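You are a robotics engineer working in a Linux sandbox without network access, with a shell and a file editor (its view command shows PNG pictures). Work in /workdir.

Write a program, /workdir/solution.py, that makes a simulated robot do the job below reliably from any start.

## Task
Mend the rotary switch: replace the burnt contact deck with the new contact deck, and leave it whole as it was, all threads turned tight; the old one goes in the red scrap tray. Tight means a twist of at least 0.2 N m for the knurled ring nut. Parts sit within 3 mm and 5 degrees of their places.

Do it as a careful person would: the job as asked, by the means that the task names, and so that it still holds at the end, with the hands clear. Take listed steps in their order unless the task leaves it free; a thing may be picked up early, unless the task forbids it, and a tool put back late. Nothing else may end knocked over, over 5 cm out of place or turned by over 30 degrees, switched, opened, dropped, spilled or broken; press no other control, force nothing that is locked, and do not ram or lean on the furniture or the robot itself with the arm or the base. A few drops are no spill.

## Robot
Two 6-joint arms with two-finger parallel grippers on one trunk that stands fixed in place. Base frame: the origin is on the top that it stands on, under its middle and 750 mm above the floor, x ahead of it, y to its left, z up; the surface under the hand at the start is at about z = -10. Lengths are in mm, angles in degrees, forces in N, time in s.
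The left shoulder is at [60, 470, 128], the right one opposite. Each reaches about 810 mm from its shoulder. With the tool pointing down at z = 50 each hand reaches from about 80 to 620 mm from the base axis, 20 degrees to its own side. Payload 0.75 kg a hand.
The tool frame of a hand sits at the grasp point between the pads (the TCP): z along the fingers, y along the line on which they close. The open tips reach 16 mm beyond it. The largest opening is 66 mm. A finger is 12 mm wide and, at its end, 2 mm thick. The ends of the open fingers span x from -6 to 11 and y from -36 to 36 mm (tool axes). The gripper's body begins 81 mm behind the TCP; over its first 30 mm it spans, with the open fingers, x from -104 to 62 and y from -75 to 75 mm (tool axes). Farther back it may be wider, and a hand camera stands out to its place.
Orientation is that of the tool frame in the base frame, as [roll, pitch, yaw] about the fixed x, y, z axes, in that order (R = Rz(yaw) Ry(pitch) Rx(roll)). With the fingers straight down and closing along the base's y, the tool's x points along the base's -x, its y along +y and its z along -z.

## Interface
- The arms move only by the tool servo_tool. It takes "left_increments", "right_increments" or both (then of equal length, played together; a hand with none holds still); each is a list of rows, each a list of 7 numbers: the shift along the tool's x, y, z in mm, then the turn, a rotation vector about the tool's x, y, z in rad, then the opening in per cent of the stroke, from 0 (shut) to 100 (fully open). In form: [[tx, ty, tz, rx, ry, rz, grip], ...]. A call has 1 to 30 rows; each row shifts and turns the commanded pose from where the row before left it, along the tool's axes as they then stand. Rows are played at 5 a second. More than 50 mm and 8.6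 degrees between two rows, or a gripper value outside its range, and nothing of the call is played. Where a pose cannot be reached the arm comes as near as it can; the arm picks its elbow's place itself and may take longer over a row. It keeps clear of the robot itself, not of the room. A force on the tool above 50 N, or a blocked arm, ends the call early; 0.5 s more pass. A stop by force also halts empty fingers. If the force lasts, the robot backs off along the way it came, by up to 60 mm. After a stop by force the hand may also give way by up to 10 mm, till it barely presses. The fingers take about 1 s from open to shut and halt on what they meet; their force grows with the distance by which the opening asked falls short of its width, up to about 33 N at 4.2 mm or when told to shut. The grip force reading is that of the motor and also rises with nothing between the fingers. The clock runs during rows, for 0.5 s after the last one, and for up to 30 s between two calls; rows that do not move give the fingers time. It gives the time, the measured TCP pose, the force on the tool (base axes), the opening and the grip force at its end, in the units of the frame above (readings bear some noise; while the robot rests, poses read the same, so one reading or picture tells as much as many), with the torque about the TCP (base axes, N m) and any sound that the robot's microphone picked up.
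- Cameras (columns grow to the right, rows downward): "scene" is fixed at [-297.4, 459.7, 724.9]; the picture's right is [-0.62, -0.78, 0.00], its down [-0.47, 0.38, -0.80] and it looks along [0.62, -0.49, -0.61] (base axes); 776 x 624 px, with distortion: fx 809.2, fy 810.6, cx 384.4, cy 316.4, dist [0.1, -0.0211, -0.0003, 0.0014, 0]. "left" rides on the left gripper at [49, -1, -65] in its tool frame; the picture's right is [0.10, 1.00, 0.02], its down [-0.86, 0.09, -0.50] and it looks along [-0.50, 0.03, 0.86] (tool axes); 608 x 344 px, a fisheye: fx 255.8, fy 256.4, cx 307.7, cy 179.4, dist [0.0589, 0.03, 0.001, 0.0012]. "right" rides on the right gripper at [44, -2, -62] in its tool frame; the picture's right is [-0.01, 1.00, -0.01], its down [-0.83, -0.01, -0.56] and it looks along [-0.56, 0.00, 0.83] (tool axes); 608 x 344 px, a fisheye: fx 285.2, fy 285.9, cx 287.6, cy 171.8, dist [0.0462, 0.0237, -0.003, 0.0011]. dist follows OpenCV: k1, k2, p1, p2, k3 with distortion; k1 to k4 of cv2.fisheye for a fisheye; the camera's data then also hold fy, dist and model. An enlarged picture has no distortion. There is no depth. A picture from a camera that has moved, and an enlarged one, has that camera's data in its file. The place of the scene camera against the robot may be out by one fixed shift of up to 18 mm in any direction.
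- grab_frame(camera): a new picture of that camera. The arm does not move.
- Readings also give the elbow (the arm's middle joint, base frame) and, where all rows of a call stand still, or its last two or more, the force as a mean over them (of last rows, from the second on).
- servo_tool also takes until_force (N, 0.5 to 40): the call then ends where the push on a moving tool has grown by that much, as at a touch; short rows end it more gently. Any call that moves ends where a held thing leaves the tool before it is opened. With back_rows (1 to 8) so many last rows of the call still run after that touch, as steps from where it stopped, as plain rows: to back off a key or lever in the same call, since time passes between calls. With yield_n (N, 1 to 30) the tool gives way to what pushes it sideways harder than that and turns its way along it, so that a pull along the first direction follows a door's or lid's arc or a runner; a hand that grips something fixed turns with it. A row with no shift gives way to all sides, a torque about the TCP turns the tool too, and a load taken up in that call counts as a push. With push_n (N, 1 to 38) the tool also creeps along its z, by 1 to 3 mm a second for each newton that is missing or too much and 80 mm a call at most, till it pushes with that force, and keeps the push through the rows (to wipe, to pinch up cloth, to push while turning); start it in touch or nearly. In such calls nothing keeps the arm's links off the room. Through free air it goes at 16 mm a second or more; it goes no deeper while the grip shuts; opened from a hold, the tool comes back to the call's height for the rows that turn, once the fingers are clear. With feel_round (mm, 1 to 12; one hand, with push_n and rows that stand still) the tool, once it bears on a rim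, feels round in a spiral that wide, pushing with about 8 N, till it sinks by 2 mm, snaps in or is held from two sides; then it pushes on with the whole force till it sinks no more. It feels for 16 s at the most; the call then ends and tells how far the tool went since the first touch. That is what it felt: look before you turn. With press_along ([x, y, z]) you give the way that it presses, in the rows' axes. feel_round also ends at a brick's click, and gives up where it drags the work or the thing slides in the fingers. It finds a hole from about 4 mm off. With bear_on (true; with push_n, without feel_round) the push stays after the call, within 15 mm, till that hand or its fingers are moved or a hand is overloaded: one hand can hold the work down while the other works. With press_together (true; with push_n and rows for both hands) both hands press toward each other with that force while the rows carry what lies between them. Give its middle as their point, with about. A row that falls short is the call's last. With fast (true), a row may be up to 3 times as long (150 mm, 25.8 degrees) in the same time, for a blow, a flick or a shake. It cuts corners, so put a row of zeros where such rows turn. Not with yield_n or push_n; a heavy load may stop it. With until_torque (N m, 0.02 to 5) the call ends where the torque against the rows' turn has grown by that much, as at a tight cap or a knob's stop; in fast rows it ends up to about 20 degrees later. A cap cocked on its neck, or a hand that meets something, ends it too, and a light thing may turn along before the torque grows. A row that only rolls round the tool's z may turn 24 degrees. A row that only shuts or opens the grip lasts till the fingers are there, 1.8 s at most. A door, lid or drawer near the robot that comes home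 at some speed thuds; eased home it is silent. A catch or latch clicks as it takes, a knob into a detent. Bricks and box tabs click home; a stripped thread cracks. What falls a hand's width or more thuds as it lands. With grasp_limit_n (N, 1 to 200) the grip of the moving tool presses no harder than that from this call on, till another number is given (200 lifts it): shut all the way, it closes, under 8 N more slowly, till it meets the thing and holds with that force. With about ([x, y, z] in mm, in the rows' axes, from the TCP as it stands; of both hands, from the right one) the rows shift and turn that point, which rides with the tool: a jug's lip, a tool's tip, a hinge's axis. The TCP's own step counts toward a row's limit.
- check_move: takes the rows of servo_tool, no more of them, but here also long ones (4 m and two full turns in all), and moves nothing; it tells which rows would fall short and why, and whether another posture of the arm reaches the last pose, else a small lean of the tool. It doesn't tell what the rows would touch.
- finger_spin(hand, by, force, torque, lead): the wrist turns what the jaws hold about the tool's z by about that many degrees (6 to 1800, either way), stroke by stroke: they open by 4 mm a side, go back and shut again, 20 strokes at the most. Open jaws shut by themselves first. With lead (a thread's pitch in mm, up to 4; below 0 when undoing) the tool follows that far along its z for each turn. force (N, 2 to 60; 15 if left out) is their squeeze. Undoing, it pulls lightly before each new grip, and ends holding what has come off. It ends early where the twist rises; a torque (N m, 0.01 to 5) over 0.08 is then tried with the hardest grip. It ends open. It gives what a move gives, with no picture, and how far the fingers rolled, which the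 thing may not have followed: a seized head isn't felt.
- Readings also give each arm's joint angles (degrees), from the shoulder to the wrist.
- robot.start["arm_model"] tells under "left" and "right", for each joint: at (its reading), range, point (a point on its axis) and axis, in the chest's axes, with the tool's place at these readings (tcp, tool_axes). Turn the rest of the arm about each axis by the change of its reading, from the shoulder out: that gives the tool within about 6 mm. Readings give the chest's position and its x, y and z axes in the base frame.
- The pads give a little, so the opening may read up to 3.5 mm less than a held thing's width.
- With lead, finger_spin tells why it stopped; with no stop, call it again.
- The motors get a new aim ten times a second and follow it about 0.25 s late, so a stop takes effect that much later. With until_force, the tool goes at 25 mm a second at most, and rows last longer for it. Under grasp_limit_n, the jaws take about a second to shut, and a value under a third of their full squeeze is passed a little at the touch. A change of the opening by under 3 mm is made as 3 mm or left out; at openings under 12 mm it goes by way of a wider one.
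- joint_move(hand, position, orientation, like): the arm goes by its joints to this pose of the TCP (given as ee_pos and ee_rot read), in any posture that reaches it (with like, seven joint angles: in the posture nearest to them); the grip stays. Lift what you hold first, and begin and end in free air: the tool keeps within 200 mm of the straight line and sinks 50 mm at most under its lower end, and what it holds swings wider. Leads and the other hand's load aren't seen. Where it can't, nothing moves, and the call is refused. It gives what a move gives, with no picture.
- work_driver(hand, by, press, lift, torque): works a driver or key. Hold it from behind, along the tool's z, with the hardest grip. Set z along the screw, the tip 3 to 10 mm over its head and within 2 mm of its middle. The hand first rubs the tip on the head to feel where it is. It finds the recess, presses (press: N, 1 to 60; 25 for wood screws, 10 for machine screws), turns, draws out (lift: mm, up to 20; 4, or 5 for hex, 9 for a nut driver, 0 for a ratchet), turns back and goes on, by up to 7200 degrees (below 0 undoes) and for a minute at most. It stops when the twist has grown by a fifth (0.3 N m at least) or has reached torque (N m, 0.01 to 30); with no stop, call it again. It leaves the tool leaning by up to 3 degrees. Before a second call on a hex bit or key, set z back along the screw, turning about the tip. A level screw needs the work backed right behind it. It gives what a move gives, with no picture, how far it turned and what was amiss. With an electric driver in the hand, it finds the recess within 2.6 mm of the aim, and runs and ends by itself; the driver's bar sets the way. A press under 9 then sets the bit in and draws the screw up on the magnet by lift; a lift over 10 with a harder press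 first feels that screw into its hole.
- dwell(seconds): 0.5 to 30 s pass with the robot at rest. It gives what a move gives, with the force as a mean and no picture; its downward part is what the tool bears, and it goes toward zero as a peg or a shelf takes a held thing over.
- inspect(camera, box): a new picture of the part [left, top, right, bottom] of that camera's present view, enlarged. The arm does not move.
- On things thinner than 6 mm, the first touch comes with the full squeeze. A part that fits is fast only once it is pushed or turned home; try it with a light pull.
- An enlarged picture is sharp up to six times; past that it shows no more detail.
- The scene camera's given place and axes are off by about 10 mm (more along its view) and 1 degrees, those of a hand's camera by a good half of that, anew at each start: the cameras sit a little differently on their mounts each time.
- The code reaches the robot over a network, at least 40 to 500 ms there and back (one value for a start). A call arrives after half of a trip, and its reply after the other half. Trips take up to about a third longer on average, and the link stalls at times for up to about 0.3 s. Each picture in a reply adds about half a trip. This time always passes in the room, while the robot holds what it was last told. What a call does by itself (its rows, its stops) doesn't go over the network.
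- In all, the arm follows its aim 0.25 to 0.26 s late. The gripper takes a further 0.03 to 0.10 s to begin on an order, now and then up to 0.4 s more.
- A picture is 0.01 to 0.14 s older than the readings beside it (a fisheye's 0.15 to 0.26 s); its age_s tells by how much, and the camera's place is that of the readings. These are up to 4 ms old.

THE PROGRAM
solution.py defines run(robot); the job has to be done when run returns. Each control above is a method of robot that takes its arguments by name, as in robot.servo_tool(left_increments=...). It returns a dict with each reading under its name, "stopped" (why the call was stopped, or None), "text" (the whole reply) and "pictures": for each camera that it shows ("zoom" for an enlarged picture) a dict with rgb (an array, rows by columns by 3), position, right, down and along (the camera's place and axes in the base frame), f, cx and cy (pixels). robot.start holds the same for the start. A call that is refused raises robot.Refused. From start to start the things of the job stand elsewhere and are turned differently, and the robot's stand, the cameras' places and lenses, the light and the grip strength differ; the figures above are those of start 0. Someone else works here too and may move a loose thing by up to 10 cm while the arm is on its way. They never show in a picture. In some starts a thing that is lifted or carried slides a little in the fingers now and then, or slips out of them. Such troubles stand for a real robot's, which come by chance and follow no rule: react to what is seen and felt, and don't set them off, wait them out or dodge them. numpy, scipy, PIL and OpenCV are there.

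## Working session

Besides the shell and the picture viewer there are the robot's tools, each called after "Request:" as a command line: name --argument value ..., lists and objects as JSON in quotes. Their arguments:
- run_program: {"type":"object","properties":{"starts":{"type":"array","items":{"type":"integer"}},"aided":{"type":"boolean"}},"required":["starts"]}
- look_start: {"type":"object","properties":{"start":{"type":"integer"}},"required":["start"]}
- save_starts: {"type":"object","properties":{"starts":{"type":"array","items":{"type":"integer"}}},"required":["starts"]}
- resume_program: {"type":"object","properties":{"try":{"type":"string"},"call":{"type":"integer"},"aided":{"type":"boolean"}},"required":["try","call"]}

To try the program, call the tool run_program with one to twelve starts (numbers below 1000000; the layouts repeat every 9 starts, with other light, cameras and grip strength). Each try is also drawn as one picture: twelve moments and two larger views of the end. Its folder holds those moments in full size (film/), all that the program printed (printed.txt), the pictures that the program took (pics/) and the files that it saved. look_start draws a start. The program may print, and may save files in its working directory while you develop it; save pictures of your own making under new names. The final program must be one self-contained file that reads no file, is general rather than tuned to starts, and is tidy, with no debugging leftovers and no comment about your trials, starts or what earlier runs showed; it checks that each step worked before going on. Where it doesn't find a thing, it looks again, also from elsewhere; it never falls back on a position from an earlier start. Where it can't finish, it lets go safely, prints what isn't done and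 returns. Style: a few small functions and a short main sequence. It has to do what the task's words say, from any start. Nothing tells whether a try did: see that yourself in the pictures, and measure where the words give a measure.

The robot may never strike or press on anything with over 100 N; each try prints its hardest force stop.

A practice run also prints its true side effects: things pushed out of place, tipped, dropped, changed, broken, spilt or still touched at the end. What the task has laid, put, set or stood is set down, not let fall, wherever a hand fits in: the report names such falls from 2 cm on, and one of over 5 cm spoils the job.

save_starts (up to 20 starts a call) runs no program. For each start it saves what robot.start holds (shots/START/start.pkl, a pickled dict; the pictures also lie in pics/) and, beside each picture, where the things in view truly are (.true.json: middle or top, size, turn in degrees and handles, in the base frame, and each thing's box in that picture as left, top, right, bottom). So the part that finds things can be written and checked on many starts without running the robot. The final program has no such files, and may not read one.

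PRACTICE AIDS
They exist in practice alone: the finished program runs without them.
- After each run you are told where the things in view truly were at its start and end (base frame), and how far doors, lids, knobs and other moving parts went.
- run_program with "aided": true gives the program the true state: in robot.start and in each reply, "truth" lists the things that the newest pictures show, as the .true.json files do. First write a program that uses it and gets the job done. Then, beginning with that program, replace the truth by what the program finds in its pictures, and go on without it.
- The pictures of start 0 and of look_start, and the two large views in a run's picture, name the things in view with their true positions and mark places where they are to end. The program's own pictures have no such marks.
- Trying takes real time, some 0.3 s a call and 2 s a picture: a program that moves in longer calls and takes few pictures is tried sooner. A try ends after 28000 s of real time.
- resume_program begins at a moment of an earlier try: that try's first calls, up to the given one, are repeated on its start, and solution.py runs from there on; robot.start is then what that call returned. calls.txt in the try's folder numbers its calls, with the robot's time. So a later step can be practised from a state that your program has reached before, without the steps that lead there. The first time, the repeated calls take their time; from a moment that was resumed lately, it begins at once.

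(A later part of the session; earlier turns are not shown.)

```bash
cd /workdir; ls; ls src tools old; wc -l src/*
```

```text
data
old
pics
runs
shots
solution.py
src
start0
tools
old:
d_arm1.py
dev1.py
v10
v2
v3
v4
v5
v6
v7
v8
v9

src:
__pycache__
a_geometry.py
b_vision.py
c_parts.py
d_search.py
devtools.py
e_arm.py
f_bench.py
g_finding.py
h_handling.py
i_job.py

tools:
ba.py
build.py
calib.py
calib2.py
calib3.py
calib4.py
calib5.py
cases.py
dev_202.py
dev_drop.py
dev_move.py
dev_resume.py
dev_solution.py
downs.py
ed.py
ends.py
evalprint.py
evalrec.py
feats.py
featview.py
flips.py
flow.sh
heights.py
jd.py
leaf.py
load.py
maps.py
mont.py
nut.py
ov.py
plates.py
plates2.py
plates3.py
plot.py
resume_body.py
seg.sh
show.py
slides.py
stiff.py
sum.sh
synth.py
t_hunt.py
tries.py
truth.py
      0 src/__pycache__
     69 src/a_geometry.py
    254 src/b_vision.py
    111 src/c_parts.py
     59 src/d_search.py
     63 src/devtools.py
    267 src/e_arm.py
    157 src/f_bench.py
    269 src/g_finding.py
    205 src/h_handling.py
    264 src/i_job.py
   1718 total
```

```bash
cd /workdir; cat src/b_vision.py
```

```text
from a_geometry import *


# ---------------------------------------------------------------- pictures and shape fitting

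SHINY = METAL, BORE = (155, 155, 155), (47, 47, 47)


def softened(image):
    return cv2.GaussianBlur(np.asarray(image, np.float32), (0, 0), 0.8)


class Picture:
    """A picture with its camera's lens and place, the table's colour in it, and the fingers that cover part of it."""

    def __init__(self, data, place=None, backdrop=None, fingers=()):
        self.soft = softened(data["rgb"])
        self.size = np.array(self.soft.shape[1::-1])
        self.focal = np.array([data["f"], data.get("fy", data["f"])], float)
        self.centre = np.array([data["cx"], data["cy"]], float)
        self.lens, self.dist = data.get("model"), data.get("dist")
        axes = Rotation.from_matrix(np.transpose([data["right"], data["down"], data["along"]])).as_matrix()
        self.place = pose(data["position"], axes) if place is None else place
        self.backdrop, self.fingers = backdrop, fingers

    def bend(self, r):
        k = self.dist
        if self.lens == "fisheye":
            t = np.arctan(r)
            return t * (1 + k[0] * t ** 2 + k[1] * t ** 4 + k[2] * t ** 6 + k[3] * t ** 8)
        return r if k is None else r * (1 + k[0] * np.minimum(r, 1.2) ** 2 + k[1] * np.minimum(r, 1.2) ** 4)

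    def project(self, points):
        points = apply(inv(self.place), points)
        flat = points[..., :2] / np.maximum(points[..., 2:], 2.0)
        r = norm(flat, axis=-1, keepdims=True) + 1e-9
        return flat * self.bend(r) / r * self.focal + self.centre

    def ray(self, pixel):
        flat = (pixel - self.centre) / self.focal
        r, radii = norm(flat) + 1e-9, np.tan(np.linspace(0, 1.45, 2000))
        way = np.r_[flat * np.interp(r, self.bend(radii), radii) / r, 1]
        return self.place[:3, :3] @ way / norm(way)

    def shows(self, pixels):
        return ((pixels > 4) & (pixels < self.size - 5)).all(axis=-1)

    def index(self, pixels):
        return tuple(np.moveaxis(np.clip(np.round(pixels), 0, self.size - 1).astype(int), -1, 0)[::-1])

    def sample(self, pixels):
        x, y = np.moveaxis(pixels.astype(np.float32), -1, 0)
        return cv2.remap(self.soft, x.copy(), y.copy(), cv2.INTER_LINEAR, borderMode=cv2.BORDER_REPLICATE)


class Shape:
    """Convex solids (lower ring, upper ring, colour), listed from the bottom up."""

    def __init__(self, solids):
        corners, edges, self.faces, colours = [], [], [], []
        for lower, upper, colour in solids:
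            n, first, top = len(upper), len(corners), len(self.faces)
            flat = np.allclose(lower, upper)
            corners += [*upper, *lower]
            self.faces.append(np.arange(first, first + n))
            if not flat:
                self.faces.append(np.arange(first + n, first + 2 * n)[::-1])
            for i in range(n):
                a, b, side = first + i, first + (i + 1) % n, top + 2 + i
                edges.append((a, b, top, top if flat else side, 0))
                if not flat:
                    self.faces.append(np.array([a, a + n, b + n, b]))
                    edges += [(a + n, b + n, top + 1, side, 0), (a, a + n, side, top + 2 + (i - 1) % n, n > 12)]
            colours += [colour] * (len(self.faces) - top)
        self.corners, self.edges = np.array(corners, float), np.array(edges)
        spread = self.corners[[[f[0], f[len(f) // 3], f[2 * len(f) // 3]] for f in self.faces]]
        normals = np.cross(spread[:, 1] - spread[:, 0], spread[:, 2] - spread[:, 0])
        self.normals, self.anchors = normals / (norm(normals, axis=1, keepdims=True) + 1e-12), spread[:, 0]
        self.colours, self.shiny = np.array(colours, float), np.array([colour in SHINY for colour in colours])
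        self.middle = (self.corners.min(axis=0) + self.corners.max(axis=0)) / 2
        self.radius = norm((self.corners - self.middle)[:, :2], axis=1).max()

    def outline(self):
        """Points every few mm along all edges."""
        points = np.concatenate([np.linspace(a, b, int(norm(b - a) / 4) + 2) for a, b in self.corners[self.edges[:, :2]]])
        return points[np.unique(points // 4, axis=0, return_index=True)[1]]

    def grounded(self, T):
        """The pose T, raised or lowered until the shape touches the table."""
        return shift(z=-apply(T, self.corners)[:, 2].min()) @ T

    def aspect(self, picture, T):
        """Which faces are turned to the camera, and which of them mirror the table."""
        towards = apply(inv(T), picture.place[:3, 3]) - self.anchors
        height = (towards * self.normals).sum(axis=1)
        return height > 0, self.shiny & ((2 * height[:, None] * self.normals - towards) @ T[2, :3] < 0)

    def facing(self, picture, T):
        """The faces that show, from the back to the front."""
        turned, mirroring = self.aspect(picture, T)
        order = 1 if apply(inv(T), picture.place[:3, 3])[2] > self.middle[2] else -1
        return np.flatnonzero(turned & ~(mirroring & (np.abs(self.normals[:, 2]) < 0.5)))[::order]

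    def shaded(self, picture, T):
        lit = self.colours * (0.68 + 0.32 * np.abs(self.normals @ T[2, :3]))[:, None]
        return np.where(self.aspect(picture, T)[1][:, None], picture.backdrop * (0.85, 0.85, 0.95), lit)


def draw(picture, scene, zoom=1.0):
    """Paint (shape, pose) pairs in order: a face number per pixel, each face's colour, each shape's first number."""
    numbers = np.zeros(np.round(picture.size[::-1] * zoom).astype(int), np.int32)
    palette, firsts = [picture.backdrop[None]], [1]
    for shape, T in [*scene, *picture.fingers]:
        pixels = (picture.project(apply(T, shape.corners)) + 0.5) * zoom - 0.5
        pixels = np.round(np.clip(pixels, -2e4, 2e4) * 16).astype(np.int32)
        for face in shape.facing(picture, T):
            cv2.fillConvexPoly(numbers, pixels[shape.faces[face]], int(firsts[-1] + face), shift=4)
        palette.append(shape.shaded(picture, T))
        firsts.append(firsts[-1] + len(shape.faces))
    return numbers, np.concatenate(palette).astype(np.float32), firsts


def in_sight(picture, points):
    """Which of these points lie in the picture and well clear of the fingers."""
    pixels = picture.project(points)
    fingers = cv2.dilate((draw(picture, [])[0] > 0).astype(np.uint8), np.ones((25, 25)))
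    return picture.shows(pixels) & (fingers[picture.index(pixels)] == 0)


def edge_points(shape, edges, along):
    return shape.corners[edges[:, 0]] * (1 - along) + shape.corners[edges[:, 1]] * along


def visible_edges(picture, shape, T, below=(), above=(), spacing=4.0):
    """Points on the edges that should show: their edge, place along it, pixel, normal and colour step (NaN: any)."""
    numbers, palette, firsts = draw(picture, [*below, (shape, T), *above])
    first, end = firsts[len(below):len(below) + 2]
    sides = np.isin(shape.edges[:, 2:4], shape.facing(picture, T)).sum(axis=1)
    edges = shape.edges[(sides == 1) | ((sides == 2) & (shape.edges[:, 4] == 0))]
    corners = picture.project(apply(T, shape.corners))
    run = corners[edges[:, 1]] - corners[edges[:, 0]]
    marks = np.floor(np.cumsum(np.minimum(norm(run, axis=1), 600) / spacing)).astype(int)
    counts = np.diff(marks, prepend=0)
    owner = np.repeat(np.arange(len(edges)), counts)
    along = ((np.arange(len(owner)) - (marks - counts)[owner] + 0.5) / counts[owner])[:, None]
    edges, run = edges[owner], run[owner]
    pixels = picture.project(apply(T, edge_points(shape, edges, along)))
    normals = run[:, ::-1] * (1, -1) / (norm(run, axis=1, keepdims=True) + 1e-9)
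    ahead, behind = numbers[picture.index(pixels + 2 * normals)], numbers[picture.index(pixels - 2 * normals)]
    step = np.where(shape.shiny[edges[:, 2:3]], np.nan, palette[ahead] - palette[behind])
    own = ((edges[:, 2:4] + first == ahead[:, None]) | (edges[:, 2:4] + first == behind[:, None])).any(axis=1)
    covered = cv2.dilate((numbers >= end).astype(np.uint8), np.ones((11, 11)))[picture.index(pixels)] > 0
    keep = own & picture.shows(pixels) & ~covered & (ahead != behind) & ~(norm(step, axis=1) < 22)
    return edges[keep], along[keep], pixels[keep], normals[keep], step[keep]


def seek_steps(picture, pixels, normals, steps, reach):
    """How far along each normal the expected colour step lies, and how clearly (0 to 1) it shows."""
    offsets = np.arange(-reach - 2, reach + 3.0)
    line = pixels[:, None] + offsets[:, None] * normals[:, None]
    tangent = (normals[:, ::-1] * (1, -1))[:, None]
    profile = sum(picture.sample(line + k * tangent) for k in (-1.3, 0, 1.3)) / 3
    slope = profile[:, 2:] - profile[:, :-2]
    size = norm(steps, axis=1)
    match = (slope * steps[:, None]).sum(axis=2) / size[:, None]
    match *= np.abs(match) / (norm(slope, axis=2) + 1e-6)
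    match, size = np.where(np.isnan(match), norm(slope, axis=2), match), np.nan_to_num(size, nan=120)
    left, mid, right = match[:, :-2], match[:, 1:-1], match[:, 2:]
    clear = np.clip(mid / (0.2 * size[:, None] + 6), 0, 1.5) * ((mid >= left) & (mid > right) & (mid > 5))
    best = np.argmax(clear * np.exp(-0.7 * (offsets[2:-2] / reach) ** 2), axis=1)
    left, mid, right, clear = (a[np.arange(len(best)), best] for a in (left, mid, right, clear))
    fine = np.clip(0.5 * (left - right) / np.minimum(left - 2 * mid + right, -1e-6), -0.5, 0.5)
    return offsets[2:-2][best] + fine, np.minimum(clear, 1)


def fit(picture, shape, T, doubt, below=(), above=(), reaches=(12, 7, 4, 3)):
    """Refine a shape's pose T (doubt in mm and degrees); gives the share of its edges found, and the pose."""
    start, total, share = T, np.zeros(6), 0.0
    stiffness = np.diag(1 / np.square(doubt))
    for reach in reaches:
        edges, along, pixels, normals, steps = visible_edges(picture, shape, T, below, above)
        if len(edges) < 20:
            return 0.0, T
        offset, clear = seek_steps(picture, pixels, normals, steps, reach)
        points = edge_points(shape, edges, along)

        def misfit(v):
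            return ((picture.project(apply(start @ untwist(v), points)) - pixels) * normals).sum(axis=1) - offset

        slopes = (np.array([misfit(total + 0.01 * axis) for axis in np.eye(6)]) - misfit(total)).T / 0.01
        for width in np.geomspace(reach, max(reach / 5, 0.6), 6):
            error = misfit(total)
            weighted = slopes.T * (0.3 * clear / (1 + (error / width) ** 2) ** 2 / max(width, 1) ** 2)
            total -= np.linalg.solve(weighted @ slopes + stiffness, weighted @ error + stiffness @ total)
        T = start @ untwist(total)
        share = np.mean((np.abs(misfit(total)) < 1.3) & (clear > 0.3))
    return share, T


def tones(colours):
    """Colours on a scale on which shadows count for less than hues."""
    logs = 130 * np.log(colours + 30)
    return logs - 0.7 * logs.mean(axis=-1, keepdims=True)


def miniature(picture, shape, T, below):
    """A scale that suits a shape and, on it, the picture's tones, the drawing, the shape's pixels and those in view."""
    span = np.ptp(picture.project(apply(T, shape.corners)), axis=0).max()
    zoom = 1 / np.clip(np.round(span / 60), 1, 6)
    numbers, palette, firsts = draw(picture, [*below, (shape, T)], zoom)
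    first, end = firsts[len(below):len(below) + 2]
    small = tones(cv2.resize(picture.soft, numbers.shape[::-1], interpolation=cv2.INTER_AREA))
    return zoom, small, palette[numbers], (numbers >= first) & (numbers < end), numbers < end


def slide(picture, shape, T, reach, below=()):
    """Slide the drawn shape over the picture by up to reach mm; gives the best match and its pose."""
    middle, eye = apply(T, shape.middle), picture.place[:3, 3]
    zoom, small, drawing, own, in_view = miniature(picture, shape, T, below)
    mask = cv2.dilate(own.astype(np.uint8), np.ones((7, 7))) & in_view
    x, y, w, h = cv2.boundingRect(mask)
    if mask.sum() < 60:
        return -1.0, T
    pad = int(reach / norm(middle - eye) * picture.focal[0] * zoom * 1.2) + 1
    area = np.pad(small - tones(picture.backdrop), ((pad, pad), (pad, pad), (0, 0)))[y:y + h + 2 * pad, x:x + w + 2 * pad]
    mask = mask[y:y + h, x:x + w].astype(np.float32)
    pattern = tones(softened(drawing[y:y + h, x:x + w]))
    pattern = (pattern - pattern[mask > 0].mean(axis=0)) * mask[..., None]

    def sums(image, kernel):
        return cv2.matchTemplate(np.ascontiguousarray(image, np.float32), kernel, cv2.TM_CCORR)

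    spread = sums((area ** 2).sum(axis=2), mask) - sum(sums(area[..., c], mask) ** 2 for c in range(3)) / mask.sum()
    match = sums(area, pattern) / np.sqrt((np.maximum(spread, 0) + 100 * mask.sum()) * (norm(pattern) ** 2 + 25 * mask.sum()))
    _, peak, _, where = cv2.minMaxLoc(match)
    ray = picture.ray(picture.project(middle) + (np.array(where) - pad) / zoom)
    return peak, pose(eye + ray * (middle - eye)[2] / min(ray[2], -0.1) - middle) @ T


def absence(picture, shape, T, below):
    """The share of a shape's pixels that look less like it than like what is known to lie behind it."""
    zoom, small, drawing, own, _ = miniature(picture, shape, T, below)
    numbers, palette, _ = draw(picture, below, zoom)
    there, gone = (norm(small[own] - tones(softened(colours)[own]), axis=1) for colours in (drawing, palette[numbers]))
    return np.clip(0.5 + (there - gone) / 30, 0, 1).sum() / max(own.sum(), 1)


def ranked(tries):
    """(score, pose) pairs, the highest score first."""
    return sorted(tries, key=lambda pair: -pair[0])


def best(tries):
    return ranked([*tries, (-np.inf, pose())])[0]
```

```bash
cd /workdir; cat src/c_parts.py src/d_search.py src/a_geometry.py
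```

```text
from b_vision import *


# ---------------------------------------------------------------- the parts, in mm for a 54 mm scale plate
# A part's origin is under its middle; y runs the way the knob points, and the guide pins stand at -y.

GREY, BLACK, BEIGE, YELLOW, LABEL = (150, 152, 160), (25, 25, 27), (200, 195, 160), (225, 190, 30), (235, 220, 100)
RED, WHITE, COPPER, SLATE = (190, 45, 45), (225, 225, 225), (215, 135, 85), (85, 80, 70)
BROWN, SOOT, OCHRE = (112, 90, 70), (48, 46, 46), (130, 100, 20)
PINS = ((-15.87, -15.87), (15.87, -15.87))
SLAB_RESTS = ((90, 0, 0), (-90, 0, 0), (0, 90, 0), (0, -90, 0), (180, 0, 0))
KNOB_RESTS = ((-44, 0, 0), (48, 0, 0), (0, 106, 0), (0, -106, 0), (180, 0, 0))
NUT_RESTS = ((90, 0, 0), (180, 0, 0))


def rect(x0, x1, y0, y1):
    x0, x1 = sorted((x0, x1))
    return np.array([(x0, y0), (x1, y0), (x1, y1), (x0, y1)], float)


def block(x, y):
    return rect(-x, x, -y, y)


def disc(radius, middle=(0, 0), n=32):
    angles = np.arange(n) * 2 * np.pi / n
    return np.c_[np.cos(angles), np.sin(angles)] * radius * (1 + (np.pi / n) ** 2 / 3) + middle


def mirrored(*half):
    return np.r_[half, np.array(half)[::-1] * (-1, 1)]


def prism(outline, z0, z1, colour, top=None):
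    level = np.ones(len(outline))
    return np.c_[outline, z0 * level], np.c_[outline if top is None else top, z1 * level], colour


def paint(outline, z, colour):
    return prism(outline, z, z, colour)


def underside(outline, colour):
    return paint(outline[::-1], 0, colour)


def holes(colour):
    """The holes for the spindle and the guide pins, seen from below."""
    return [underside(disc(6.22), colour), *(underside(disc(2.45, pin, 16), colour) for pin in PINS)]


def terminals():
    return [prism(rect(k * 22.3, k * 25, y, y + 5), 5, 10, SLATE) for y in (-11, 6) for k in (-1, 1)]


def body_solids():
    return [prism(block(60.67, 46.69), 0, 5.91, GREY), paint(rect(-32.72, 32.72, -43.95, -26.84), 7.62, LABEL),
            prism(block(37.31, 23.36), 8.2, 9.82, BLACK), prism(block(22.3, 22.3), 9.82, 19.04, BLACK),
            prism(block(22.28, 22.28), 19.04, 48.63, BEIGE)]


def burnt_solids():
    return [*holes(BLACK), *terminals(), prism(block(22.28, 22.28), 0, 14.8, SLATE), paint(block(22.28, 22.28), 14.8, BROWN),
            paint(rect(-20.5, 20.5, -11.6, 15.2), 15, SOOT), paint(disc(6.22), 15, (10, 10, 10)),
            *(paint(disc(2.45, pin, 16), 14.8, BLACK) for pin in PINS)]


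def deck_solids():
    solids = [*holes(SLATE), *terminals(), prism(block(22.28, 22.28), 0, 14.4, BEIGE),
              paint(mirrored((19.03, -11.6), (20.53, -10.1), (20.53, 13.7), (19.03, 15.2)), 15, SLATE),
              paint(disc(9.43), 15, WHITE), paint(disc(6.22), 15, SLATE)]
    for k in (-1, 1):
        solids += [paint(rect(k * 9.81, k * 20.55, y, y + 5), 15, COPPER) for y in (-9.39, 7.15)]
        solids.append(paint(rect(k * 10.18, k * 13.46, -8.57, 11.24), 15, WHITE))
    return solids + [paint(disc(2.45, pin, 16), 14.4, SLATE) for pin in PINS]


def plate_solids():
    return [*holes(OCHRE), prism(block(27, 27), 0, 7.89, YELLOW), paint(disc(6.22), 7.89, OCHRE),
            *(paint(disc(2.41, pin, 16), 7.89, OCHRE) for pin in PINS)]


def nut_solids():
    return [underside(disc(6.1), BORE), prism(disc(8.55), 0, 2.4, METAL), prism(disc(13.45), 2.4, 10.6, METAL),
            paint(disc(6.6), 10.6, BORE)]


def knob_solids():
    return [underside(disc(3, n=16), BLACK), prism(disc(10.14), 0, 12.5, RED),
            prism(mirrored((3.6, -21.3), (6.22, -18.64), (6.22, 13.29), (1.67, 22.97)), 12.5, 25.96, RED),
            paint(rect(-1.11, 1.11, -2.97, 21.68), 26.65, WHITE)]


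def tray_solids():
    return [prism(block(63, 48), 0, 23, RED)]


def post_solids():
    return [prism(disc(radius, n=8), 0, top, GREY) for radius, top in ((52, 75), (29, 120), (19, 300))]


def finger_shape(width, z0=-45.0, z1=16.0):
    """Both fingers between two depths, in the tool's frame."""
    tip = np.array([(-2.6, -0.08), (7.6, -0.08), (7.6, 1.28), (-2.6, 1.28)])
    flare = (np.array([(-17.5, 4.13), (20, 4.13), (15.5, 20.1), (-17.5, 20.1)]) - tip) / 41
    near, far = (tip + flare * (16 - z) + (0, width / 2) for z in (z0, z1))
    return Shape([prism((near * (1, k))[::k], z0, z1, (30, 30, 32), (far * (1, k))[::k]) for k in (1, -1)])


def placed(solids, T):
    return [(apply(T, lower), apply(T, upper), colour) for lower, upper, colour in solids]
from c_parts import *


# ---------------------------------------------------------------- searching the table

FAR = 580.0  # how far ahead the hands may go
CELL = 4.0
GRID = np.stack(np.meshgrid(np.arange(-60, 620, CELL), np.arange(-520, 521, CELL), 0.0, indexing="ij"), axis=-1)[:, :, 0]


def cells(points):
    """The index into GRID of the cells under these points."""
    return tuple(np.clip(np.round((points - GRID[0, 0])[..., :2] / CELL), 0, np.array(GRID.shape[:2]) - 1).astype(int).T)


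def distances(mask):
    """How far each cell of a mask lies inside it, in mm."""
    return np.minimum(cv2.distanceTransform(mask.astype(np.uint8), cv2.DIST_L2, 5), 1000) * CELL


def bare_table(picture, likely=np.abs(GRID).max(axis=-1) < 330):
    """The cells of GRID in which the picture shows the bare table. Notes the table's colour in the picture."""
    pixels = picture.project(GRID)
    colours = picture.sample(pixels)
    light = np.log(colours + 8).mean(axis=-1)
    hue = np.log(colours + 8) - light[..., None]
    near = picture.shows(pixels) & (light > 3.8) & likely
    bare = picture.shows(pixels) & (norm(hue - np.median(hue[near], axis=0), axis=-1) < 0.11)
    bare &= np.abs(light - np.median(light[near])) < 0.5
    picture.backdrop = np.median(colours[bare], axis=0)
    return bare


def blobs(bare, radius, count=10):
    """Spots where something of about this radius covers the table."""
    inner, outer = (cv2.GaussianBlur(bare.astype(np.float32), (0, 0), k * radius / CELL) for k in (0.4, 1.0))
    strength = outer - inner
    peaks = (strength == cv2.dilate(strength, np.ones((9, 9)))) & (strength > 0.05)
    return GRID[peaks][np.argsort(-strength[peaks])[:count]]


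def match_near(picture, shape, guesses, reach, below=(), tilt=1.0):
    """Slide and fit a shape from each guessed pose; gives the best score, up to 1, and its pose."""
    def refine(T):
        axes = np.abs(T[:3, :3].T)
        doubt = np.r_[axes @ (10, 10, 4), axes @ (tilt, tilt, 15)]
        share, T = best(fit(picture, shape, start, doubt, below) for start in (T, slide(picture, shape, T, 8, below)[1]))
        strayed = min(norm((T - guess)[:2, 3]) for guess in guesses) > reach + 35
        return 0.6 * share + 0.4 * (slide(picture, shape, T, 1, below)[0] - absence(picture, shape, T, below)) - strayed, T

    slid = ranked(slide(picture, shape, T, reach, below) for T in guesses)
    fits = ranked(refine(T) for T in guesses[:1] + [T for _, T in slid[:int(6 + 2 * tilt)]])
    return best(fits + [refine(T @ spin(yaw)) for _, T in fits[:int(1 + tilt / 3)] for yaw in (0, 90, 180, 270)])


def hunt(picture, shape):
    """Search the whole picture for a shape that stands on the table."""
    spots = blobs(bare_table(picture), shape.radius)
    return match_near(picture, shape, [pose(spot) @ spin(yaw) for spot in spots for yaw in range(0, 360, 20)], shape.radius)
"""Mend the rotary switch: strip the spindle, scrap the burnt contact deck, fit the new one and build the switch up again.

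Parts are found by fitting simple solid models to the hand cameras' pictures. The steps of the job are at the end.
"""
from collections import namedtuple

import cv2
import numpy as np
from scipy.spatial.transform import Rotation

norm = np.linalg.norm


class Trouble(Exception):
    """A step could not be done."""


class Setback(Trouble):
    """A step went wrong in a way that calls for looking again and another try."""


from devtools import log, keep, trace  # DEV


# ---------------------------------------------------------------- poses

def pose(position=(0, 0, 0), turn=(0, 0, 0)):
    """4x4 pose from a position and a rotation matrix or a rotation vector in degrees."""
    T = np.eye(4)
    T[:3, 3] = position
    T[:3, :3] = turn if np.ndim(turn) == 2 else cv2.Rodrigues(np.radians(turn))[0]
    return T


def shift(x=0.0, y=0.0, z=0.0):
    return pose((x, y, z))


def spin(degrees):
    return pose(turn=(0, 0, degrees))


def inv(T):
    return pose(-T[:3, :3].T @ T[:3, 3], T[:3, :3].T)


def twist(T):
    """Pose as [x, y, z, rx, ry, rz] in mm and degrees."""
    return np.r_[T[:3, 3], Rotation.from_matrix(T[:3, :3]).as_rotvec(degrees=True)]


def untwist(v):
    return pose(v[:3], v[3:])


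def apply(T, points):
    return np.asarray(points, float) @ T[:3, :3].T + T[:3, 3]


def yaw_of(T):
    return np.degrees(np.arctan2(T[1, 0], T[0, 0]))


def tilt_of(T):
    return np.degrees(np.arccos(np.clip(T[2, 2], -1, 1)))


def wrap(degrees, period=360):
    return (degrees + period / 2) % period - period / 2
```

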